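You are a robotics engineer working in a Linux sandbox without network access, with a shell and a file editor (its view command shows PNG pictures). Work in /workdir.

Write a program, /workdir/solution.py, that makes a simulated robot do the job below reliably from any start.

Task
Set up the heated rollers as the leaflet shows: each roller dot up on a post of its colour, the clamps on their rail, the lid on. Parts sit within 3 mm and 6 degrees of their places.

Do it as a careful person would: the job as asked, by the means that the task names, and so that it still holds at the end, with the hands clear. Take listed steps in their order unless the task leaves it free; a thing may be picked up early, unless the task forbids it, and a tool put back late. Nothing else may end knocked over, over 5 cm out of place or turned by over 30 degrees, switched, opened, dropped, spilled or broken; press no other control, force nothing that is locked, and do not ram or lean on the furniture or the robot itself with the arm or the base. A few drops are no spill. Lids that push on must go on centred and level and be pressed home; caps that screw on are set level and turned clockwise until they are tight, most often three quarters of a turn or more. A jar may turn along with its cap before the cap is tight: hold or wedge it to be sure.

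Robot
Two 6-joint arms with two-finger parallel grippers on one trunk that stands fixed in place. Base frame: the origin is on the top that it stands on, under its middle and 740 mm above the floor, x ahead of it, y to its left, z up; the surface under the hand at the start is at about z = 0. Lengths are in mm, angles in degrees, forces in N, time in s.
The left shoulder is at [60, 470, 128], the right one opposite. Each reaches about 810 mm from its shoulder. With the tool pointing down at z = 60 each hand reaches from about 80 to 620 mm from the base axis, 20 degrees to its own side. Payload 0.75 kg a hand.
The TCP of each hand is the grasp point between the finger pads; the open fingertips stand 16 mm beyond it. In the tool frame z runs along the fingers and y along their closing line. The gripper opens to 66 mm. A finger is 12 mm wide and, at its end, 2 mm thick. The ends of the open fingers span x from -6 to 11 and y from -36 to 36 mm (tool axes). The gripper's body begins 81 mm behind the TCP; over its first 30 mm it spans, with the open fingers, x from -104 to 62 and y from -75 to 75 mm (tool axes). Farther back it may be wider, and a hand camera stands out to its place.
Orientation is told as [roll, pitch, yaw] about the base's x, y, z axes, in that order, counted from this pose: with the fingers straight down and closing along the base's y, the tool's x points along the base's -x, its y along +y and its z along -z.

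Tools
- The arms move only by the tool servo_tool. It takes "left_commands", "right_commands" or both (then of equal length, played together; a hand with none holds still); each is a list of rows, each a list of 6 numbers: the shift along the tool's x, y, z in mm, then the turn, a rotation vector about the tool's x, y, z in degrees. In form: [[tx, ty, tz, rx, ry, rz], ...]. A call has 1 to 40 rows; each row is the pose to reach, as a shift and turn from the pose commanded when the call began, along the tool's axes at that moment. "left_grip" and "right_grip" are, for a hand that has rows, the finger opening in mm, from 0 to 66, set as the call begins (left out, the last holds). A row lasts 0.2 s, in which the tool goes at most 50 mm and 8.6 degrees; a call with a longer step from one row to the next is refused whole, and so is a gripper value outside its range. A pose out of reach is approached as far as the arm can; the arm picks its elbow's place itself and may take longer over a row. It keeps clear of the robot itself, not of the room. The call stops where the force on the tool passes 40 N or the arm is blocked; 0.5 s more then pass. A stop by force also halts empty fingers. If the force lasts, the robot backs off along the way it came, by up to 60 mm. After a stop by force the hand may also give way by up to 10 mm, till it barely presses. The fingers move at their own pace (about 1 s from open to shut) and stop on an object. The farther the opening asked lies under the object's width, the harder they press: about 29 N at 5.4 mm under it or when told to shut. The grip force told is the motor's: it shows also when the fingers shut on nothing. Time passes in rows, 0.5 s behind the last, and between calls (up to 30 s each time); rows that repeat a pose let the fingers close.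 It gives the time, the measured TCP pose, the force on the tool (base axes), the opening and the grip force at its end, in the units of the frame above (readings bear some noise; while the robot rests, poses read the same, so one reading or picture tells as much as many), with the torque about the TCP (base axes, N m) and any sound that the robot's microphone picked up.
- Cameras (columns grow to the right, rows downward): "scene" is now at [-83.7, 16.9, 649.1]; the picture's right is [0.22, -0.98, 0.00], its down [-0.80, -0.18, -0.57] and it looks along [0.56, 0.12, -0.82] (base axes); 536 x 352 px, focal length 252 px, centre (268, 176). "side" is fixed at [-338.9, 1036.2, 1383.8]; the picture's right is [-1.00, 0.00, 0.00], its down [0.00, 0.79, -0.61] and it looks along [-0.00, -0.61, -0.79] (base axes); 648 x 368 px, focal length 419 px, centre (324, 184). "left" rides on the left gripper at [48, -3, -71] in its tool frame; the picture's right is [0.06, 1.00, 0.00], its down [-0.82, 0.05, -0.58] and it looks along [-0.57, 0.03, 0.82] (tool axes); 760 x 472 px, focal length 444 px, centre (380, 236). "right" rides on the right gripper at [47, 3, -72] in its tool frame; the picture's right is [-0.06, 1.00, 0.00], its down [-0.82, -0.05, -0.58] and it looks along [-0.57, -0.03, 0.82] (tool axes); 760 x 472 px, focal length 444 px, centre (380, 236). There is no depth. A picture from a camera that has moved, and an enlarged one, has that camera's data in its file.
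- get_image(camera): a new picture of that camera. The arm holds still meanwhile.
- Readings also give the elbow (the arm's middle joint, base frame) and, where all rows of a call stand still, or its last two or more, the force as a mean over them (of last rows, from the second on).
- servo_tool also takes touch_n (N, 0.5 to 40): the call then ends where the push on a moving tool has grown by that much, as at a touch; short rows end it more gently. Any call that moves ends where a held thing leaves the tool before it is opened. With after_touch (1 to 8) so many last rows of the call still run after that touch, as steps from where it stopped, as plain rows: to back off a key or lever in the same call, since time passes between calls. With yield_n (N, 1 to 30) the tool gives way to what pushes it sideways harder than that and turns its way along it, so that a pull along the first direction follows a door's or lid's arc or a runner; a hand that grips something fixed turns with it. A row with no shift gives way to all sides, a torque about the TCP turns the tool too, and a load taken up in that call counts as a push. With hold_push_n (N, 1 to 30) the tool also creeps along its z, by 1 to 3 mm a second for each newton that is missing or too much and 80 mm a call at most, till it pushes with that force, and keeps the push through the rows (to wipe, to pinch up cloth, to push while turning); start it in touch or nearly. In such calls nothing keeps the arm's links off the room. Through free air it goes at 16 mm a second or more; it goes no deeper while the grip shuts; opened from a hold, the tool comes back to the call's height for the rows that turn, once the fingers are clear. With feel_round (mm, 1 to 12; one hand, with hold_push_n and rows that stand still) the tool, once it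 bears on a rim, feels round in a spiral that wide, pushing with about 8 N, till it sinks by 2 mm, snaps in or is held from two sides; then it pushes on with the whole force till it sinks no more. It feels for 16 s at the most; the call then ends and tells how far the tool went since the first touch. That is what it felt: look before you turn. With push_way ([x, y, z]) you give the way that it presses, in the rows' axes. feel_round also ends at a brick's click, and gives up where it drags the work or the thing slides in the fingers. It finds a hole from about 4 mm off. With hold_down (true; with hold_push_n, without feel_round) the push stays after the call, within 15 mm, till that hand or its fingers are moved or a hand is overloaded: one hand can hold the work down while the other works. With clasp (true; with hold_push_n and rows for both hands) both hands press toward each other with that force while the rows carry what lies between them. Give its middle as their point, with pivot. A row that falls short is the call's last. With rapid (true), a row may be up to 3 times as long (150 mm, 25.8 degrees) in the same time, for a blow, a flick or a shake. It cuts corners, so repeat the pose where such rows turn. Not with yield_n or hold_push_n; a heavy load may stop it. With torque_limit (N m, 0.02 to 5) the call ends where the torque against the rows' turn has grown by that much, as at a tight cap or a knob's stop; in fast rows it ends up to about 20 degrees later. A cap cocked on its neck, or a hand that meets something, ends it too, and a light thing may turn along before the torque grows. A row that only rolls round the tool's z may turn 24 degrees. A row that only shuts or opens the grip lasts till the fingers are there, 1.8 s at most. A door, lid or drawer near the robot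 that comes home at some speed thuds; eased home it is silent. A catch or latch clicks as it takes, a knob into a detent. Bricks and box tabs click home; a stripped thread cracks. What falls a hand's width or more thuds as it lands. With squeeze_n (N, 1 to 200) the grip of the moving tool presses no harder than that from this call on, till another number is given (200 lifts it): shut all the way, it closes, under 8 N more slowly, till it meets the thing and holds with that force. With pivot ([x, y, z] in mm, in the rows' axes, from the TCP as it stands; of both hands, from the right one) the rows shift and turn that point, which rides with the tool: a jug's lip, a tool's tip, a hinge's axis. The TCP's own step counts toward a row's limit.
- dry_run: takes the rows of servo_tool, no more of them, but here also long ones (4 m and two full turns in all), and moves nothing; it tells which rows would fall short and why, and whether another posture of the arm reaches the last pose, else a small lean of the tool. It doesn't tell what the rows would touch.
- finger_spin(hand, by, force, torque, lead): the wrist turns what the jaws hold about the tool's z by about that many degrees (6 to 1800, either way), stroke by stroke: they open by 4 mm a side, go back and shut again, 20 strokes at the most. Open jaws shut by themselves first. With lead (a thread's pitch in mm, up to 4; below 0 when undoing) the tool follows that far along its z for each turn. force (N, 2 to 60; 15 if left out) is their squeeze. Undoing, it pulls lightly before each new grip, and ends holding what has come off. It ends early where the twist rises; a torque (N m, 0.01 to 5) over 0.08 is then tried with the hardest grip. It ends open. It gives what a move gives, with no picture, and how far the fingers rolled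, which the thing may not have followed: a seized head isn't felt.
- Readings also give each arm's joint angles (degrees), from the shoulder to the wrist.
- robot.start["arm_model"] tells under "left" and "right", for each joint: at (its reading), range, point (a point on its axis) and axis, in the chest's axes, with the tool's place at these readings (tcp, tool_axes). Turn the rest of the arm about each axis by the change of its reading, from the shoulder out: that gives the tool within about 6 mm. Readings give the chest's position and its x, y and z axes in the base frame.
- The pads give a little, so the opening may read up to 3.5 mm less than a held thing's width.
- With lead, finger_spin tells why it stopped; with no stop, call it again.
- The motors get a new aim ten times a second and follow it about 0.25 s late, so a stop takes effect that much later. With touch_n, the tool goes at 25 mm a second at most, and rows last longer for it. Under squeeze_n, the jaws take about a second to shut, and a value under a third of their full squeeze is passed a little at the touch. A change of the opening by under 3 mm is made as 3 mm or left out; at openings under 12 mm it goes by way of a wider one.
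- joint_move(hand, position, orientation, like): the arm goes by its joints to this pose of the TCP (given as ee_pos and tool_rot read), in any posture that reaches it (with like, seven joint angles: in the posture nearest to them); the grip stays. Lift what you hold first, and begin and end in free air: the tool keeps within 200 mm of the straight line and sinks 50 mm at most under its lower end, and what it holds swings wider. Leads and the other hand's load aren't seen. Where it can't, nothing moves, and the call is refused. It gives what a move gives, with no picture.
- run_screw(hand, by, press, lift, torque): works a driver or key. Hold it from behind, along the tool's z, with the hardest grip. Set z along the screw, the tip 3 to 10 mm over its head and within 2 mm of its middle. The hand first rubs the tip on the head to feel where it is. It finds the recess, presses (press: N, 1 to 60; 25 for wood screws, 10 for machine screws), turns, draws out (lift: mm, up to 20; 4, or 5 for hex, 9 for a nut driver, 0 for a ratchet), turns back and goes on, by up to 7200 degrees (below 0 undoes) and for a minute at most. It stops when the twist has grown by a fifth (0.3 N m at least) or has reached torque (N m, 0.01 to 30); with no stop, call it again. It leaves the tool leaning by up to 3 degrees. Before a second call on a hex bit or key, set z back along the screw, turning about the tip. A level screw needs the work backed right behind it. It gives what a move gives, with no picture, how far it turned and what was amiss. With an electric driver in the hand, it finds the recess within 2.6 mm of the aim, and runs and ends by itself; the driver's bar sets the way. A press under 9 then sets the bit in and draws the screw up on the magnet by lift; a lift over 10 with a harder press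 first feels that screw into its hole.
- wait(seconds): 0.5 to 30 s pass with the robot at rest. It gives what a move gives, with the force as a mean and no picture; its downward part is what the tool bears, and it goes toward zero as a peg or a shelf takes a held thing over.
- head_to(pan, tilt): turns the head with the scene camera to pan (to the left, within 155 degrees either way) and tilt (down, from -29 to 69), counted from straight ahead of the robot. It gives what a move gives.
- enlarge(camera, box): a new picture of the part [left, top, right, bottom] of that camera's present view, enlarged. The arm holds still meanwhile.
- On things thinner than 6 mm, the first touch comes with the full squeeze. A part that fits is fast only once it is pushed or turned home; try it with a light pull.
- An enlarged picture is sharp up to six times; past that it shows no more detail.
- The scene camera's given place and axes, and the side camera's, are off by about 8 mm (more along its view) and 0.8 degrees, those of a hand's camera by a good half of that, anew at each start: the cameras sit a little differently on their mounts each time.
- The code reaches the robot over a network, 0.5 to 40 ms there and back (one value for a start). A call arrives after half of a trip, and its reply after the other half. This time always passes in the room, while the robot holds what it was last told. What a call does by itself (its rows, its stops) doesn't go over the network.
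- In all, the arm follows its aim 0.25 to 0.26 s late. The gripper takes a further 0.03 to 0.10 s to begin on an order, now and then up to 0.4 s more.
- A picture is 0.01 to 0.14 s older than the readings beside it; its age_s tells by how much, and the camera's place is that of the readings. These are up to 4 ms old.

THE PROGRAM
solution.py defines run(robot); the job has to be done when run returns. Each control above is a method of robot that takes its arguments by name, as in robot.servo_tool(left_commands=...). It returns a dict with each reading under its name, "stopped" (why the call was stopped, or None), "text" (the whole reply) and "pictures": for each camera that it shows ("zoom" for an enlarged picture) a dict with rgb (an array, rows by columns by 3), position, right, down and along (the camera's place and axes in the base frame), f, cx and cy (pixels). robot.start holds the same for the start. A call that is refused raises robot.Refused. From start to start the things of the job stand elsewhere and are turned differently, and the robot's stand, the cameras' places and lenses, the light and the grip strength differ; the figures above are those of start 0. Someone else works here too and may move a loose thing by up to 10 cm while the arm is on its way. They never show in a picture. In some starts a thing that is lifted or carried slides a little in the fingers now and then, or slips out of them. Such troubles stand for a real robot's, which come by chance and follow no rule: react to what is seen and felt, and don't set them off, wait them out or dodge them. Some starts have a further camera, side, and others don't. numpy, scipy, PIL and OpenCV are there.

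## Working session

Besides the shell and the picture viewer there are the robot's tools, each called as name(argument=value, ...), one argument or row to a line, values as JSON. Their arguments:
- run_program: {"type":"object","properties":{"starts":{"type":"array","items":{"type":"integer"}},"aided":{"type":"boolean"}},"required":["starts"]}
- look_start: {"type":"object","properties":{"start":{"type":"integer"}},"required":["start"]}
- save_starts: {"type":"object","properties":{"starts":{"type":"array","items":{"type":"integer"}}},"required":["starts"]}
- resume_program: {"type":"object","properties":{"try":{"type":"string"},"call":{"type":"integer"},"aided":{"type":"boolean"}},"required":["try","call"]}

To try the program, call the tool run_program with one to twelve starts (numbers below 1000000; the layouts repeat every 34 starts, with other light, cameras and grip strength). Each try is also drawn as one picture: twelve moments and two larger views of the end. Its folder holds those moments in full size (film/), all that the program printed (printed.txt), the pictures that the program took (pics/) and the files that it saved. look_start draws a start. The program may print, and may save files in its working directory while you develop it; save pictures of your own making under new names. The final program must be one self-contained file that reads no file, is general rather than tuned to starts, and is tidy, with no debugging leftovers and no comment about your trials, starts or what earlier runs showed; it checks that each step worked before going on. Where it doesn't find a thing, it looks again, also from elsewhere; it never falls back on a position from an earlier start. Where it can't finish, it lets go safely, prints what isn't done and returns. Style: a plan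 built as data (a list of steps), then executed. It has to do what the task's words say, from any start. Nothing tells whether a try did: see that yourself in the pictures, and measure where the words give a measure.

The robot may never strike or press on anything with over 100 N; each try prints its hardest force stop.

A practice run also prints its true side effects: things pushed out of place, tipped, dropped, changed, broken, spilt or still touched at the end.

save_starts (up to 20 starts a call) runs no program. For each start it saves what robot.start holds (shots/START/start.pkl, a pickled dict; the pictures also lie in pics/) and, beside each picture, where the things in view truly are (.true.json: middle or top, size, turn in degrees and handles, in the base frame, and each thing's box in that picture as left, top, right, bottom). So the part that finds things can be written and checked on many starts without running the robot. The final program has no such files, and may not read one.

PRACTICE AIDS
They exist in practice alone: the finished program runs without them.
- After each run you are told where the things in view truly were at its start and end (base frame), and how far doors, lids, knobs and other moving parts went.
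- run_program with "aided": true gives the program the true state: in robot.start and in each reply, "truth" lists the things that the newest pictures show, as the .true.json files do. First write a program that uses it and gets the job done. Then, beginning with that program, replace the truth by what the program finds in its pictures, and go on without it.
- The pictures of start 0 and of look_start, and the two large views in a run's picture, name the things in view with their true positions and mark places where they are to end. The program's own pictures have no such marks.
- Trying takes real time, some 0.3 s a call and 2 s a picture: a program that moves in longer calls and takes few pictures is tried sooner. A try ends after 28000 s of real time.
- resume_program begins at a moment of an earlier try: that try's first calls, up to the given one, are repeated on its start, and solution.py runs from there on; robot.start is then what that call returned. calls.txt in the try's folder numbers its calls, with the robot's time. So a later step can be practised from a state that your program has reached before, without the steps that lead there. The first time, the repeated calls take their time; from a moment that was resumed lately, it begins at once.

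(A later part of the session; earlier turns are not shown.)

```bash
cd /workdir && ls && wc -l src/* && cat src/00_head.py src/10_vision.py
```

```text
build.sh
dev
pics
runs
shots
solution.py
src
start0
trace.txt
  174 src/00_head.py
  354 src/10_vision.py
  142 src/20_model.py
  129 src/30_arm.py
  277 src/40_world.py
  254 src/50_plan.py
  280 src/60_job.py
 1610 total
"""Set up the heated rollers: purple, pink and teal rollers on their posts, the clamps on the rail, the lid on.

The scene camera finds the things.  The hand cameras calibrate the soft arms on the coloured rings and red
dots, and measure each part against its place just before it goes in.  Lengths are in mm; poses are 4 x 4
matrices in the base frame.
"""
import itertools
from dataclasses import dataclass
from functools import partial

import cv2
import numpy as np
from scipy.optimize import least_squares
from scipy.spatial.transform import Rotation

DEG = np.pi / 180
UP = np.array([0., 0., 1.])


class Trouble(Exception):
    """A step didn't work; a new look and another try may help."""


# ---------------------------------------------------------------- geometry

def about(axis, angle):
    """The rotation about a coordinate axis; like the helpers below, it takes whole arrays too."""
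    R = np.zeros(np.shape(angle) + (3, 3))
    i, j = (axis + 1) % 3, (axis + 2) % 3
    R[..., axis, axis] = 1
    R[..., i, i] = R[..., j, j] = np.cos(angle)
    R[..., j, i], R[..., i, j] = np.sin(angle), -np.sin(angle)
    return R


rx, ry, rz = (partial(about, axis) for axis in range(3))


def turn(vector):
    return cv2.Rodrigues(np.array(vector, float))[0]


def turn_of(T):
    return Rotation.from_matrix(T[..., :3, :3]).as_rotvec()


def pose(position=(0, 0, 0), R=np.eye(3)):
    T = np.zeros(np.broadcast_shapes(np.shape(position)[:-1], R.shape[:-2]) + (4, 4))
    T[..., :3, :3], T[..., :3, 3], T[..., 3, 3] = R, position, 1
    return T


def flat(x, y, yaw, z=0.):
    return pose((x, y, z), rz(yaw))


def inv(T):
    back = np.swapaxes(T[..., :3, :3], -1, -2)
    return pose(-(back @ T[..., :3, 3:])[..., 0], back)


def apply(T, points):
    points = np.asarray(points, float)
    if points.ndim == 1:
        return T[..., :3, :3] @ points + T[..., :3, 3]
    return points @ np.swapaxes(T[..., :3, :3], -1, -2) + T[..., None, :3, 3]


def nudge(T, by):
    """T shifted by by[:3] and turned about its own origin by by[3:] degrees, in the outer frame's axes."""
    return pose(T[:3, 3] + by[:3], turn(np.asarray(by[3:]) * DEG) @ T[:3, :3])


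def shifted(T, by):
    return pose(T[..., :3, 3] + by, T[..., :3, :3])


def between(A, B, part):
    """The pose that part of the way from A to B."""
    return nudge(A, part * np.r_[B[:3, 3] - A[:3, 3], turn_of(B @ inv(A)) / DEG])


def heading(vector):
    return np.arctan2(vector[..., 1], vector[..., 0])


def wrap(angle, period=2 * np.pi):
    return (angle + period / 2) % period - period / 2


def unit(v):
    return v / np.maximum(np.linalg.norm(v, axis=-1, keepdims=True), 1e-9)


def angle_between(a, b):
    return np.arccos(np.clip((unit(a) * unit(b)).sum(-1), -1, 1)) / DEG


def circle(radius, z=0., count=32):
    a = np.arange(count) * 2 * np.pi / count
    return np.c_[radius * np.cos(a), radius * np.sin(a), np.full(count, z)]


def corners(xs, ys, zs):
    return np.array(list(itertools.product(xs, ys, zs)), float)


# ---------------------------------------------------------------- the things

ROLLER_RADIUS = {'purple': 16.5, 'pink': 13.5, 'teal': 10.5}
ROLLER_HEIGHT = 62.
DOT_RADIUS, HALO_RADIUS = 2.95, 4.8
RING_RADIUS = {'purple': 12.5, 'pink': 10.6, 'teal': 8.5}
POST_RADIUS = {'purple': 9., 'pink': 7., 'teal': 5.}
HEATER_HALF = (143., 74.)
LEDGE_Z, DECK_Z, RAIL_Z, POST_Z = 40., 48.2, 66., 94.
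FLOOR_Z = 2.  # between the table and the tray's floor
CLAMP_HEIGHT, ARCH_HEIGHT = 38., 27.
LID_HALF, LID_HEIGHT = (143., 73.), 77.
BAR_HALF, BAR_Z = (40., 6., 6.), 99.

# Places on the heater: the kind of part and its x, y in the heater's frame.
POSTS = ([('purple', -106 + 53. * i, 43.) for i in range(4)]
         + [('pink', -106 + 53. * i, 1.) for i in range(4)]
         + [('teal', -110.05 + 41.75 * i, -38.9) for i in range(5)])
BAYS = [('clamp', 109., -46.5 + 31 * i) for i in range(4)]
PLACES = POSTS + BAYS + [('lid', 0., 0.)]


def roller_shape(radius):
    """The slim body between its two rims; the dot stands a little proud of the upper one."""
    return [np.r_[circle(radius - less, low, 48), circle(radius - less, high, 48)]
            for less, low, high in ((0.05, 0., 3.), (0.62, 3., 58.3), (0.05, 58.3, ROLLER_HEIGHT - 0.7))]


def clamp_shape():
    """The arch in straight pieces, open along y, and the fin on top."""
    a = np.linspace(0, np.pi, 9)
    outer, inner = [np.r_[[[r, 0]], np.c_[r * np.cos(a), ARCH_HEIGHT - 15 + r * np.sin(a)], [[-r, 0]]]
                    for r in (15, 13)]
    pieces = [np.array([(x, y, z) for x, z in np.r_[outer[i:i + 2], inner[i:i + 2]] for y in (-13, 13)])
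              for i in range(len(outer) - 1)]
    return pieces + [corners((-1.5, 1.5), (-10, 10), (ARCH_HEIGHT - 1, CLAMP_HEIGHT))]


def finger_shape(opening, side):
    """Points on the edges of one tapering finger, in the tool frame."""
    levels = np.array([16.5, 6, -5, -15, -26, -43, -60])
    far, near, thick = (np.interp(-levels, (-16.5, 26, 60), size) for size in ((-1.7, -9, -28), (8.1, 19, 28), (3.2, 17, 28)))
    return np.concatenate([np.c_[x, side * (opening / 2 + y), levels] for x in (far, near) for y in (0 * thick, thick)])


def lid_shape():
    return [corners(*[(-half, half) for half in LID_HALF], (0, LID_HEIGHT)),
            corners(*[(-half, half) for half in BAR_HALF]) + BAR_Z * UP]


SHAPES = {'clamp': clamp_shape(), 'lid': lid_shape(), **{kind: roller_shape(r) for kind, r in ROLLER_RADIUS.items()}}
MIDDLES = {kind: np.concatenate(shape)[:, 2].max() / 2 * UP for kind, shape in SHAPES.items()}
END_OVER_END = pose(ROLLER_HEIGHT * UP, ry(np.pi))


def rests(kind):
    """The ways in which a thing can rest on a level top, its middle over the origin; the first is upright."""
    if kind == 'lid':
        turns = [np.eye(3)]
    elif kind == 'clamp':
        turns = [np.eye(3), rx(90 * DEG), ry(122 * DEG)]
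    else:
        turns = [np.eye(3), ry(90 * DEG), ry(180 * DEG)]
    poses = [pose(-R @ MIDDLES[kind], R) for R in turns]
    return [shifted(T, -apply(T, np.concatenate(SHAPES[kind]))[:, 2].min() * UP) for T in poses]


# ---------------------------------------------------------------- pictures

# Colours as (log red/green, log blue/green) in a picture that is balanced on the table's wood.
WOOD = np.array([1.13, 1., 0.8])
TINTS = {'purple': (0.26, 0.48), 'pink': (0.45, 0.15), 'teal': (-0.75, -0.03), 'red': (1., 0.),
         'clamp': (0.2, -1.1)}


def chroma(rgb):
    light = np.log(rgb + 4)
    return light[..., 0] - light[..., 1], light[..., 2] - light[..., 1]


def share(rgb, colour):
    """How much each pixel looks like that colour, from 0 to 1."""
    u, v = chroma(rgb)
    if colour == 'lid':
        return np.clip((u + v + 0.02) / 0.1, 0, 1) * np.clip((u - 0.07) / 0.06, 0, 1) * (rgb.max(-1) > 35)
    tu, tv = TINTS[colour]
    size = np.hypot(tu, tv)
    along, across = (u * tu + v * tv) / size, np.abs(u * tv - v * tu) / size
    return (np.clip((along / size - 0.35) / 0.35, 0, 1) * np.clip((0.14 + 0.3 * along - across) / 0.08, 0, 1)
            * (rgb.max(-1) > 22))


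def camera_pose(picture):
    """The pose that the robot gives for a picture's camera."""
    left, _, right = np.linalg.svd(np.c_[picture['right'], picture['down'], picture['along']])
    return pose(picture['position'], left @ right)


class View:
    """A colour-balanced picture with the pose of its camera."""

    def __init__(self, picture, camera, gain=1.):
        self.rgb = np.maximum(picture['rgb'] * gain, 0).astype(np.float32)
        self.camera = camera
        self.f, self.centre = picture['f'], np.array([picture['cx'], picture['cy']])
        self.size = np.array(self.rgb.shape[1::-1])

    def project(self, points, camera=None):
        camera = self.camera if camera is None else camera
        local = (np.asarray(points, float) - camera[:3, 3]) @ camera[:3, :3]
        return self.f * local[..., :2] / np.maximum(local[..., 2:], 1) + self.centre

    def rays(self, pixels):
        local = (np.asarray(pixels, float) - self.centre) / self.f
        return np.concatenate([local, np.ones_like(local[..., :1])], -1) @ self.camera[:3, :3].T

    def on_level(self, pixels, z):
        rays = self.rays(pixels)
        return self.camera[:3, 3] + rays * (z - self.camera[2, 3]) / np.minimum(rays[..., 2:], -1e-3)

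    def scale(self, point):
        """Pixels per mm at that point."""
        return self.f / max((point - self.camera[:3, 3]) @ self.camera[:3, 2], 1)

    def shows(self, pixels, margin=0):
        return ((pixels > margin) & (pixels < self.size - margin)).all(-1)

    def sample(self, pixels):
        """The colours at a two-dimensional array of pixels; black outside the picture."""
        at = np.clip(pixels - 0.5, -9, 9999).astype(np.float32)
        return cv2.remap(self.rgb, at[..., 0], at[..., 1], cv2.INTER_LINEAR)

    def crop(self, point, half, size=None):
        """The view of what lies within half of a point, scaled to that many pixels across if a size is given."""
        span = max(8, int(2 * half * self.scale(point)))
        corner = np.round(self.project(point) - span / 2)
        rgb = cv2.warpAffine(self.rgb, np.c_[np.eye(2), -corner], (span, span))
        zoom = min(size or span, span) / span
        cx, cy = (self.centre - corner) * zoom
        rgb = cv2.resize(rgb, (round(span * zoom),) * 2, interpolation=cv2.INTER_AREA)
        return View(dict(rgb=rgb, f=self.f * zoom, cx=cx, cy=cy), self.camera)

    def black_out(self, zone):
        """Make the robot's dark parts within a zone pure black, like all that lies outside the picture."""
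        smooth = cv2.GaussianBlur(self.rgb, (0, 0), 1)
        dark = zone & (smooth.max(-1) < 60) & (sum(share(smooth, colour) for colour in TINTS) < 0.8)
        self.rgb[cv2.dilate(dark.astype(np.uint8), np.ones((3, 3), np.uint8)) > 0] = 0

    def mask(self, colour):
        return (share(cv2.GaussianBlur(self.rgb, (0, 0), 0.8), colour) > 0.5).astype(np.uint8)

    def silhouette(self, shape, T, grow=0):
        out = np.zeros(self.rgb.shape[:2], np.uint8)
        for piece in shape:
            at = np.clip(self.project(apply(T, piece)) - 0.5, -4000, 4000)
            cv2.fillConvexPoly(out, cv2.convexHull(np.round(at * 8).astype(np.int32)), 1, shift=3)
        return cv2.dilate(out, np.ones((2 * grow + 1,) * 2, np.uint8)) if grow else out


def white_balance(picture):
    """The gains that give the table's wood its usual colour and brightness."""
    view = View(picture, camera_pose(picture))
    rgb = view.rgb[::3, ::3]
    spot = view.on_level(np.stack(np.meshgrid(np.arange(rgb.shape[1]), np.arange(rgb.shape[0])), -1) * 3, 0)
    bright = rgb.sum(-1) > 0.45 * np.percentile(rgb.sum(-1), 90)
    table = rgb[bright & (spot[..., 0] > 40) & (spot[..., 0] < 600) & (np.abs(spot[..., 1]) < 540)]
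    yellow = (table[:, 0] + table[:, 1] + 4) / (table[:, 2] + 2)
    return WOOD * 125 / np.median(table[yellow >= np.median(yellow)], 0)


def scene_picture(robot, area, zoom=4):
    """The scene camera's picture, scaled up, with enlargements pasted in where it shows these points."""
    whole = robot.get_image(camera='scene')['pictures']['scene']
    view = View(whole, camera_pose(whole))
    rgb = cv2.resize(view.rgb, None, fx=zoom, fy=zoom, interpolation=cv2.INTER_CUBIC)
    tile, pixels = view.size // zoom, view.project(area)
    counts = np.minimum(np.ceil(np.ptp(pixels, axis=0) / tile - 0.15), zoom).astype(int)
    first = np.clip((pixels.min(0) + pixels.max(0) - counts * tile) // 2, 0, view.size - counts * tile).astype(int)
    for index in np.ndindex(*counts):
        (left, top), (right, bottom) = first + index * tile, first + index * tile + tile
        part = robot.enlarge(camera='scene', box=[int(v) for v in (left, top, right, bottom)])['pictures']['zoom']['rgb']
        patch = rgb[top * zoom:bottom * zoom, left * zoom:right * zoom]
        patch[:] = cv2.resize(part, patch.shape[1::-1]) * patch.mean((0, 1)) / part.mean((0, 1))
    return dict(whole, rgb=rgb, **{key: whole[key] * zoom for key in ('f', 'cx', 'cy')})


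def find_edges(view, pixels, normals, colour, reach):
    """How far along each normal the colour ends, in pixels; NaN where it doesn't, or where a finger hides it."""
    steps = np.arange(-reach - 3, reach + 3.1, 0.5)
    spots = pixels[:, None] + steps[None, :, None] * normals[:, None]
    profile = view.sample(spots)
    inside = share(profile, colour)
    drop = (inside[:, :-10] + inside[:, 2:-8] - inside[:, 8:-2] - inside[:, 10:]) / 2
    first = (drop - 0.25 * np.abs(steps[5:-5]) / reach).argmax(1)
    rows = np.arange(len(pixels))
    good = drop[rows, first] > 0.5
    first = first + 1
    for _ in range(3):
        window = profile[rows[:, None], first[:, None] + np.arange(9)]
        contrast = window[:, 0] - window[:, 8]
        mix = ((window[:, 1:8] - window[:, 8:]) * contrast[:, None]).sum(-1) / ((contrast ** 2).sum(-1)[:, None] + 1)
        found = steps[first] + (np.clip(mix, -0.2, 1.2).sum(1) + 0.5) / 2
        first = np.clip(np.round((found - steps[0]) * 2).astype(int) - 4, 0, len(steps) - 9)
    good &= view.shows(pixels + found[:, None] * normals, 3) & (np.linalg.norm(contrast, axis=1) > 12)
    past = view.sample(pixels[:, None] + (found[:, None, None] + np.arange(1, 5)[:, None]) * normals[:, None])
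    return np.where(good & (past.max(-1).min(1) > 3), found, np.nan)


def rim(view, points):
    """The pixels of a closed convex curve, with their outward normals."""
    pixels = view.project(points)
    along = unit(np.roll(pixels, -1, 0) - np.roll(pixels, 1, 0))
    normals = np.c_[along[:, 1], -along[:, 0]]
    return pixels, normals * np.sign((normals * (pixels - pixels.mean(0))).sum())


def outline(view, shape, T, spacing=4.):
    """Points of a shape of convex pieces that lie on its outline, with their outward normals in the picture."""
    points, normals, hulls = [], [], []
    for piece in shape:
        pixels = np.clip(view.project(apply(T, piece)), -9999, 9999)
        order = cv2.convexHull(pixels.astype(np.float32), returnPoints=False).ravel()
        hull, solid = pixels[order], piece[order]
        edges = np.roll(hull, -1, 0) - hull
        outward = unit(np.c_[edges[:, 1], -edges[:, 0]])
        outward *= np.sign((outward * (hull - hull.mean(0))).sum())
        run = np.r_[0, np.cumsum(np.linalg.norm(edges, axis=1))]
        at = np.arange(spacing / 2, run[-1], max(spacing, run[-1] / 400))
        k = np.searchsorted(run, at) - 1
        part = ((at - run[k]) / (run[k + 1] - run[k]))[:, None]
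        points.append(solid[k] + part * (np.roll(solid, -1, 0)[k] - solid[k]))
        normals.append(outward[k])
        hulls.append((outward, (outward * hull).sum(1)))
    points, normals = np.concatenate(points), np.concatenate(normals)
    pixels = view.project(apply(T, points))
    keep = view.shows(pixels, 3)
    for outward, limit in hulls if len(hulls) > 1 else ():
        for beyond in (0.3, 1, 4):
            keep &= ((pixels + beyond * normals) @ outward.T > limit).any(1)
    return points[keep], normals[keep]


@dataclass
class Mark:
    """A ring round a post or the dot on a roller, seen at that pixel."""
    ring: bool
    colour: str
    pixel: np.ndarray
    radius: float = 0.


def find_dots(view):
    """The red dots that show whole in their white halo, with the colour of the roller round them."""
    smooth = cv2.GaussianBlur(view.rgb, (0, 0), 0.7)
    green = np.log(smooth[..., 1] + 5)
    red = np.log(smooth[..., 0] + 5) - green
    kernel = np.ones((45, 45), np.uint8)
    blobs = ((cv2.morphologyEx(green, cv2.MORPH_BLACKHAT, kernel) > 0.4) & (red > 0.4)
             & (smooth[..., 0] > 1.45 * smooth[..., 2]))
    count, labels, stats, _ = cv2.connectedComponentsWithStats(blobs.astype(np.uint8), connectivity=4)
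    around = circle(1, count=24)[:, :2]
    marks = []
    for i in range(1, count):
        x, y, w, h, area = stats[i]
        if not 6 <= area < 1800 or area < 0.45 * w * h or not view.shows(np.array([[x, y], [x + w, y + h]]), 4).all():
            continue
        box = np.s_[y - 2:y + h + 2, x - 2:x + w + 2]
        near = cv2.dilate((labels[box] == i).astype(np.uint8), np.ones((3, 3), np.uint8)) > 0
        patch = smooth[box][..., 1]
        dark, light = np.percentile(patch[near], [5, 97])
        moments = cv2.moments((np.clip((light - patch) / (light - dark + 1) * 1.5 - 0.25, 0, 1) * near).astype(np.float32))
        pixel = np.array([moments['m10'], moments['m01']]) / moments['m00'] + [x - 1.5, y - 1.5]
        spread, axes = np.linalg.eigh(np.array([[moments['mu20'], moments['mu11']],
                                                [moments['mu11'], moments['mu02']]]) / moments['m00'])
        if spread[0] < 0.08 * spread[1]:
            continue
        radii = np.sqrt(spread / np.sqrt(spread.prod()) * moments['m00'] / np.pi)
        halo, face = view.sample(pixel + np.array([1.42, 2.55])[:, None, None] * ((around * radii) @ axes.T))
        pale = halo[:, 1]
        if pale.min() < max(0.6 * np.median(pale), 1.25 * dark) or np.median(chroma(halo)[0]) > 0.33:
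            continue
        votes = {colour: share(face, colour).mean() for colour in ROLLER_RADIUS}
        marks.append(Mark(False, max(votes, key=votes.get) if max(votes.values()) > 0.4 else '', pixel, radii[1]))
    return marks


def ring_centre(view, colour, centre):
    """The pixel of the middle of the ring that lies near that point, or None if too little of it shows."""
    scale = view.scale(centre)
    pixels, normals = rim(view, centre + circle(RING_RADIUS[colour], count=40))
    middle = view.project(centre)
    model = np.c_[normals, ((pixels - middle) * normals).sum(1)]
    fit = np.zeros(3)
    for reach in (max(3, round(2.5 * scale)), 2):
        seen = model @ fit + find_edges(view, pixels + (model @ fit)[:, None] * normals, normals, colour, reach)
        good = ~np.isnan(seen)
        if good.sum() < 15:
            return None
        rows, seen, weight = model[good], seen[good], np.ones(good.sum())
        for _ in range(6):
            fit = np.linalg.solve(rows.T @ (rows * weight[:, None]) + np.diag([1e-3, 1e-3, 150]), rows.T @ (seen * weight))
            weight = 1 / (1 + ((rows @ fit - seen) / 0.4) ** 2)
    if (weight > 0.4).sum() < 15 or abs(fit[2]) > 0.15:
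        return None
    return middle + fit[:2]


def find_rings(view, around, half):
    """The rings within a square of the deck's level, found in a picture of that level from above."""
    steps = np.arange(-half, half + 0.5)
    grid = np.stack([*np.meshgrid(around[0] + steps, around[1] + steps), np.full((len(steps),) * 2, DECK_Z)], -1)
    above = view.sample(view.project(grid))
    coloured = np.clip(np.hypot(*chroma(above)) / 0.2 - 1, 0, 1).astype(np.float32)
    distance = np.hypot(*np.mgrid[-17:18, -17:18])
    marks = []
    for colour, radius in RING_RADIUS.items():
        band = (distance > radius - 3.5) & (distance <= radius)
        core, deck = distance < radius - 4.5, (distance > radius + 1.5) & (distance < radius + 4.5)
        score = (cv2.filter2D(share(above, colour).astype(np.float32), -1, band / band.sum() - deck / deck.sum())
                 - cv2.filter2D(coloured, -1, core / core.sum()))
        for row, column in np.argwhere((score > 0.2) & (score >= cv2.dilate(score, np.ones((21, 21), np.uint8)))):
            pixel = ring_centre(view, colour, grid[row, column])
            if pixel is not None and all(np.linalg.norm(pixel - m.pixel) > 4 for m in marks):
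                marks.append(Mark(True, colour, pixel))
    return marks


def shape_edges(view, kind, T, reach):
    """Points of a thing's model at T, each with the pixel of the edge that is seen for it and the edge's normal."""
    points, normals = outline(view, SHAPES[kind], T)
    curves = [(points, normals, kind, reach)]
    top = apply(T, ROLLER_HEIGHT * UP)
    if kind in ROLLER_RADIUS and angle_between(T[:3, 2], view.camera[:3, 3] - top) < 72 and view.scale(top) > 2:
        for radius, colour, sign in ((DOT_RADIUS, 'red', 1), (HALO_RADIUS, kind, -1)):
            curve = circle(radius, ROLLER_HEIGHT, 60)
            curves.append((curve, sign * rim(view, apply(T, curve))[1], colour, min(reach, view.scale(top))))
    found = []
    for points, normals, colour, span in curves:
        if len(points):
            pixels = view.project(apply(T, points))
            along = find_edges(view, pixels, normals, colour, round(span))
            found.append(np.c_[points, pixels + along[:, None] * normals, normals][~np.isnan(along)])
    return np.concatenate(found) if found else np.zeros((0, 7))


def fit_shape(views, kind, T, frame, sigma, reaches=(14, 7, 3)):
    """The pose near T at which a thing's edges match the pictures, and how many edge points agree with it.

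    sigma tells how far the pose may leave T: along the frame's axes in mm, about them in degrees.
    A seventh unknown takes up how much all edges seem to lie outward or inward.
    """
    x, agree, local = np.zeros(7), 0, inv(frame) @ T

    def placed(x):
        return frame @ nudge(np.eye(4), x[:6] * sigma) @ local

    for reach in reaches:
        edges = [shape_edges(view, kind, placed(x), reach) for view in views]
        if sum(map(len, edges)) < 12:
            return T, 0

        def misses(x):
            at = placed(x)
            return 0.25 * x[6] + np.concatenate([((view.project(apply(at, e[:, :3])) - e[:, 3:5]) * e[:, 5:]).sum(1)
                                                 for view, e in zip(views, edges)])

        tolerance = max(0.7, reach / 5)
        for _ in range(6):
            miss = misses(x)
            slope = np.stack([(misses(x + 0.01 * step) - miss) / 0.01 for step in np.eye(7)], 1)
            weighted = slope.T / (tolerance ** 2 + miss ** 2) / 2
            x = x - np.linalg.solve(weighted @ slope + np.eye(7), weighted @ miss + x)
        agree = int((np.abs(misses(x)) < 1.5).sum())
    return placed(x), agree


def stands_at(view, mark, top):
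    """Whether a dot lies on the top of a roller that stands with its top at that height."""
    centre = view.on_level(mark.pixel, top)
    face = circle(ROLLER_RADIUS[mark.colour] - 2.5)
    wall = face[face @ (view.camera[:3, 3] - centre) > 0] - 16 * UP
    return (0.65 < mark.radius / view.scale(centre) / DOT_RADIUS < 1.4
            and all(share(view.sample(view.project(centre + points)[None]), mark.colour).mean() > 0.6
                    for points in (face, wall)))


def evidence(view, kind, point, others):
    """A small view round a point, and in it 1 where a kind's colour shows, -1 where not, 0 where it may be hidden.

    others are the shapes and poses of things that may hide it.
    """
    crop = view.crop(point, 0.85 * np.linalg.norm(np.ptp(np.concatenate(SHAPES[kind]), axis=0)), 100)
    hidden = crop.rgb.max(-1) < 4
    for shape, T in others:
        hidden |= crop.silhouette(shape, T, 1) > 0
    return crop, np.where(hidden, 0, 2. * crop.mask(kind) - 1).astype(np.float32)


def cover(view, kind, T, others=()):
    """How much of what could be seen of a thing at T has its colour."""
    crop, score = evidence(view, kind, apply(T, MIDDLES[kind]), others)
    inside = score[crop.silhouette(SHAPES[kind], T) > 0]
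    return (inside > 0).sum() / max((inside != 0).sum(), 1)


def recognise(view, kind, point, floor, others):
    """The resting pose near a point in which a thing covers its colour best, and how well, up to 1."""
    crop, score = evidence(view, kind, point, others)
    score, pixel = np.pad(score, 22), crop.project(point)
    best, best_fit = None, -np.inf
    for rest in rests(kind):
        height = floor + apply(rest, MIDDLES[kind])[2]
        middle = crop.on_level(pixel, height)
        for yaw in np.arange(0, 360, 4 if kind == 'lid' else 12) * DEG:
            T = flat(*middle[:2], yaw, floor) @ rest
            covered = crop.silhouette(SHAPES[kind], T).astype(np.float32)
            _, fit, _, at = cv2.minMaxLoc(cv2.matchTemplate(score, covered, cv2.TM_CCORR))
            if fit > best_fit + 0.5:
                best_fit = fit
                best = shifted(T, crop.on_level(pixel + at - 22, height) - middle), fit / max(covered.sum(), 1)
    return best
```

```bash
cd /workdir && cat src/20_model.py src/30_arm.py
```

```text
# ---------------------------------------------------------------- the arms' geometry and its errors

UPPER_ARM, ELBOW_OFFSET, FOREARM, HAND = 300., 60., 300., 199.8
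TOOL_AT_ZERO = np.array([[0., 0, 1], [0, 1, 0], [-1, 0, 0]])
TOOL_DOWN = np.diag([-1., 1., -1.])

# What is unknown about an arm: joint offsets, flex under its weight, the seat of its base, the camera's mount.
ARM_SIGMA = np.r_[1, 1, 1.5, 2.5, 2.5, 2.5, 0.1, 0.1, 3, 3, 2, 0.3, 0.3, 0.3, 5, 5, 6, 0.6, 0.6, 0.6]
JITTER_SIGMA = (0.45, 0.45, 0.45, 0.12, 0.12, 0.22)
SCENE_SIGMA = (8, 8, 10, 0.9, 0.9, 0.9)


def tool_pose(position, yaw, lean=0.):
    """The tool pointing down with its camera looking toward yaw, its fingers leaning that way by lean."""
    return pose(position, rz(yaw) @ ry(-lean) @ TOOL_DOWN)


def weight_torques(q):
    """Roughly the arm's weight about each joint, in N m."""
    _, lift, fold, roll, pitch, _ = np.moveaxis(q, -1, 0)
    slope = lift + fold - np.pi / 2
    elbow = 3.5 * np.cos(slope) + 0.66 * (np.cos(slope) * np.cos(pitch) - np.sin(slope) * np.sin(pitch) * np.cos(roll))
    torques = np.zeros(np.shape(q))
    torques[..., 1], torques[..., 2] = elbow + 5.7 * np.sin(lift + 0.2), elbow
    return torques


class Chain:
    """One arm's kinematics, as drawn and with its errors."""

    def __init__(self, shoulder):
        self.shoulder = np.array(shoulder, float)

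    def forward(self, q):
        waist, lift, fold, roll, pitch, spin = np.moveaxis(q, -1, 0)
        elbow = self.shoulder + rz(waist) @ ry(lift) @ [ELBOW_OFFSET, 0, UPPER_ARM]
        forearm = rz(waist) @ ry(lift + fold - np.pi / 2)
        R = forearm @ rx(roll) @ ry(pitch) @ rx(spin) @ TOOL_AT_ZERO
        return pose(elbow + FOREARM * forearm[..., 0] + HAND * R[..., 2], R)

    def inverse(self, T):
        """The joint angles with the elbow up; the arm is stretched out if T is beyond its reach."""
        w = T[..., :3, 3] - HAND * T[..., :3, 2] - self.shoulder
        upper, bend = np.hypot(UPPER_ARM, ELBOW_OFFSET), np.arctan2(ELBOW_OFFSET, UPPER_ARM)
        span = np.clip(np.linalg.norm(w, axis=-1), 20., upper + FOREARM - 1e-3)
        waist = heading(w)
        lift = (angle_between(w, UP) * DEG - bend
                - np.arccos((upper ** 2 + span ** 2 - FOREARM ** 2) / (2 * upper * span)))
        fold = np.pi + bend - np.arccos((upper ** 2 + FOREARM ** 2 - span ** 2) / (2 * upper * FOREARM))
        N = ry(np.pi / 2 - lift - fold) @ rz(-waist) @ T[..., :3, :3] @ TOOL_AT_ZERO.T
        return np.stack([waist, lift, fold, np.arctan2(N[..., 1, 0], -N[..., 2, 0]),
                         np.arccos(np.clip(N[..., 0, 0], -1, 1)), np.arctan2(N[..., 0, 1], N[..., 0, 2])], -1)

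    @staticmethod
    def offsets(q, errors):
        return (errors[:6] + np.r_[0, errors[6:8], 0, 0, 0] * (weight_torques(q) - [0, 6, 3.5, 0, 0, 0])) * DEG

    def seat(self, errors):
        return nudge(pose(self.shoulder), errors[8:14]) @ pose(-self.shoulder)

    def true_pose(self, q, errors):
        """Where the tool truly is when the joints read q."""
        return self.seat(errors) @ self.forward(q + self.offsets(q, errors))

    def reading_for(self, T, errors):
        """What the joints read when the tool truly is at T."""
        q = self.inverse(inv(self.seat(errors)) @ T)
        return q - self.offsets(q - self.offsets(q, errors), errors)


class Belief:
    """A joint Gaussian over named vectors, corrected by an iterated Kalman step that discounts outliers."""

    def __init__(self):
        self.mean, self.cov, self.slots = np.zeros(0), np.zeros((0, 0)), {}

    def __getitem__(self, name):
        return self.mean[self.slots[name]]

    def __contains__(self, name):
        return name in self.slots

    def drop(self, name):
        keep = np.delete(np.arange(len(self.mean)), self.slots.pop(name, []))
        self.mean, self.cov = self.mean[keep], self.cov[np.ix_(keep, keep)]
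        self.slots = {other: np.searchsorted(keep, slot) for other, slot in self.slots.items()}

    def put(self, name, mean, sigma):
        self.drop(name)
        self.slots[name] = len(self.mean) + np.arange(len(mean))
        self.mean, self.cov = np.r_[self.mean, mean], np.pad(self.cov, (0, len(mean)))
        self.loosen(name, sigma)

    def loosen(self, name, sigma):
        self.cov[self.slots[name], self.slots[name]] += np.square(sigma)

    def solve(self, names, misses):
        """The corrected mean and covariance; misses gives, from a dict of values, one row in sigmas per sighting."""
        slots = np.concatenate([self.slots[name] for name in names])
        cuts = np.cumsum([len(self.slots[name]) for name in names])[:-1]

        def at(x):
            return misses(dict(zip(names, np.split(x, cuts))))

        prior, mean = self.mean[slots], self.mean
        for step in range(8):
            x = mean[slots]
            miss = at(x)
            if step in (0, 1, 2, 4):
                slope = np.stack([(at(x + 1e-3 * e) - miss).ravel() / 1e-3 for e in np.eye(len(x))], 1)
            noise = np.repeat(1 + (step > 1) * (miss ** 2).sum(1) / 6, miss.shape[1])
            cross = self.cov[:, slots] @ slope.T
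            gain = np.linalg.solve(slope @ cross[slots] + np.diag(noise), cross.T).T
            mean = self.mean - gain @ (miss.ravel() + slope @ (prior - x))
        cov = self.cov - gain @ cross.T
        return mean, (cov + cov.T) / 2


def match_points(seen, known, alike, gate, tolerance):
    """Pairs (seen, known) of plane points that agree after one small shift and turn.

    Points are complex numbers; seen[i, j] is mark i on the level of known point j.
    """
    apart = np.where(alike, np.abs(seen - known), np.inf)
    best, best_score = [], 0
    for i, j in np.argwhere(apart < gate):
        moved = known + seen[i, j] - known[j]
        for slack in (2, 1.4, 1):
            gap = np.where(alike, np.abs(seen - moved), np.inf)
            rows = np.flatnonzero(gap.min(1) < slack * tolerance)
            columns = gap[rows].argmin(1)
            if len(rows) >= 3:
                a, b = known[columns], seen[rows, columns]
                spin = np.vdot(a - a.mean(), b - b.mean()) / (np.vdot(a - a.mean(), a - a.mean()) + 1e-9)
                if abs(spin - 1) < 0.2:
                    moved = b.mean() + spin * (known - a.mean())
        score = (1 - (gap[rows, columns] / tolerance) ** 2 / 2).sum() - apart[i, j] / gate
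        if score > best_score:
            best, best_score = list(zip(rows, columns)), score
    return best


# ---------------------------------------------------------------- moving an arm

PLAY = np.array([0.27, 0.28, 0.3, 0.05, 0.12, 0.23]) * DEG  # how far each joint trails its command unloaded,
PLAY_PER_NM = 0.045 * DEG                                   # how that grows with the weight it bears,
SAG_PER_NM = 0.155 * DEG                                    # and how far it yields to that weight
ROW_SHIFT, ROW_TURN = 36., 6.5
CALIBRATION_VIEWS = 5


def play(q):
    return PLAY + PLAY_PER_NM * weight_torques(q)


def rows_for(step):
    """How many rows a step of the tool takes at full pace."""
    return np.maximum(np.linalg.norm(step[..., :3, 3], axis=-1) / ROW_SHIFT,
                      np.linalg.norm(turn_of(step), axis=-1) / DEG / ROW_TURN)


class Arm:
    """One arm.  Poses are true ones, as far as the belief knows the arm's errors; q are the joints' readings."""

    def __init__(self, robot, name, belief):
        self.robot, self.name, self.belief = robot, name, belief
        self.side = 1 if name == 'left' else -1
        model = robot.start['arm_model'][name]
        self.chain = Chain(np.add(robot.start['chest position'], model['point'][1]))
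        self.limits = np.delete(model['range'], 2, axis=0) * DEG
        self.slack, self.views, self.held = np.zeros(6), [], None
        self.note(robot.start)
        picture = robot.start['pictures'][name]
        self.mount = inv(self.chain.forward(self.q)) @ camera_pose(picture)
        self.lens, self.gain = View(picture, self.mount), white_balance(picture)
        belief.put(name, np.zeros(len(ARM_SIGMA)), ARM_SIGMA)

    def note(self, reply):
        R = Rotation.from_euler('xyz', reply[f'{self.name}_tool_rot'], degrees=True).as_matrix()
        self.q = self.chain.inverse(pose(reply[f'{self.name}_ee_pos'], R @ TOOL_DOWN))
        self.opening = reply[f'{self.name}_gripper_width']

    def picture(self):
        picture = self.robot.get_image(camera=self.name)['pictures'][self.name]
        self.q = self.chain.inverse(camera_pose(picture) @ inv(self.mount))
        return picture

    def tool(self, q=None):
        return self.chain.true_pose(self.q if q is None else q, self.belief[self.name])

    def camera(self, errors):
        return self.chain.true_pose(self.q, errors) @ nudge(self.mount, errors[14:])

    def joints(self, T):
        return self.chain.reading_for(T, self.belief[self.name])

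    def command(self, q, slack):
        return self.chain.forward(q + slack - SAG_PER_NM * weight_torques(q))

    def servo(self, rows, **options):
        try:
            reply = self.robot.servo_tool(**{f'{self.name}_commands': np.round(rows, 3).tolist()}, **options)
        except self.robot.Refused as refusal:
            raise Trouble(f'a move was refused ({refusal})') from refusal
        self.note(reply)
        if reply['stopped']:
            self.slack = np.zeros(6)
            raise Trouble(f'the {self.name} arm was stopped ({reply["stopped"]})')

    def follow(self, path, pace=1., bold=1., free=True):
        """Go along a dense path of joint readings, leading each joint by its play.

        bold is the share of the play by which a joint is led when it turns round; free tells that the
        tool ends in free air, where each joint that has come a long way trails by just its play.
        """
        poses = self.chain.forward(path)
        run = np.r_[0, np.cumsum(rows_for(inv(poses[:-1]) @ poses[1:]) / pace + 1e-9)]
        count = int(run[-1]) + 2
        speed = np.minimum(np.minimum(np.arange(count), np.arange(count)[::-1]) + 1, 2.)
        at = np.cumsum(speed) / speed.sum() * run[-1]
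        stops = np.stack([np.interp(at, run, joint) for joint in path.T], 1)

        slack, commands, travelled = self.slack, [self.command(self.q, self.slack)], np.zeros(6)
        for last, stop in zip(np.r_[[self.q], stops], stops):
            step = stop - last
            travelled = np.where(step * travelled < 0, 0, travelled) + step
            way = np.sign(travelled) * (np.abs(travelled) > 0.03 * DEG)
            slack = np.where(way != 0, way * np.maximum(way * slack, bold * play(stop)), slack)
            last, aim = commands[-1], self.command(stop, slack)
            count = int(rows_for(inv(last) @ aim) / 1.2) + 1
            commands += [between(last, aim, part / count) for part in range(1, count + 1)]
        commands = np.array(commands + commands[-1:])

        while len(commands) > 1:
            rows = inv(commands[0]) @ commands[1:41]
            rows = np.c_[rows[:, :3, 3], turn_of(rows) / DEG]
            rows = rows[np.maximum.accumulate(np.linalg.norm(rows[:, 3:], axis=1)) < 130]
            self.servo(rows)
            commands = commands[len(rows):]
        self.slack = np.where(free & (np.abs(travelled) > 2 * DEG), np.sign(travelled) * play(self.q),
                              slack + path[-1] - self.q)

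    def glide(self, *poses, pace=0.5, **options):
        """Take the tool in straight lines through these poses."""
        poses = (self.tool(),) + poses
        path = self.joints(np.array([between(A, B, part) for A, B in zip(poses, poses[1:])
                                     for part in np.linspace(0, 1, 13)[1:]]))
        self.follow(np.r_[[self.q], path], pace, **options)

    def miss(self, T, point=(0, 0, 0)):
        """How far a point that rides on the tool is from where the pose T would have it."""
        return apply(self.tool(), point) - apply(T, point)

    def settle(self, T, across, along, point=(0, 0, 0), tries=3):
        """Correct the tool's pose until that point is within across of the plumb line and within along of its height."""
        for _ in range(tries):
            x, y, z = self.miss(T, point)
            if np.hypot(x, y) < across and abs(z) < along:
                return
            self.glide(T, pace=0.3, bold=0.75, free=False)

    def lower(self, by):
        """Go straight down from where the tool is, without pulling it sideways."""
        self.glide(shifted(self.tool(), -by * UP), pace=0.3, bold=0.75, free=False)

    def grip(self, opening):
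        self.servo(np.zeros((1, 6)), **{f'{self.name}_grip': float(min(opening, 66))})

    def open(self, opening):
        if abs(self.opening - opening) > 3:
            self.grip(opening)
```

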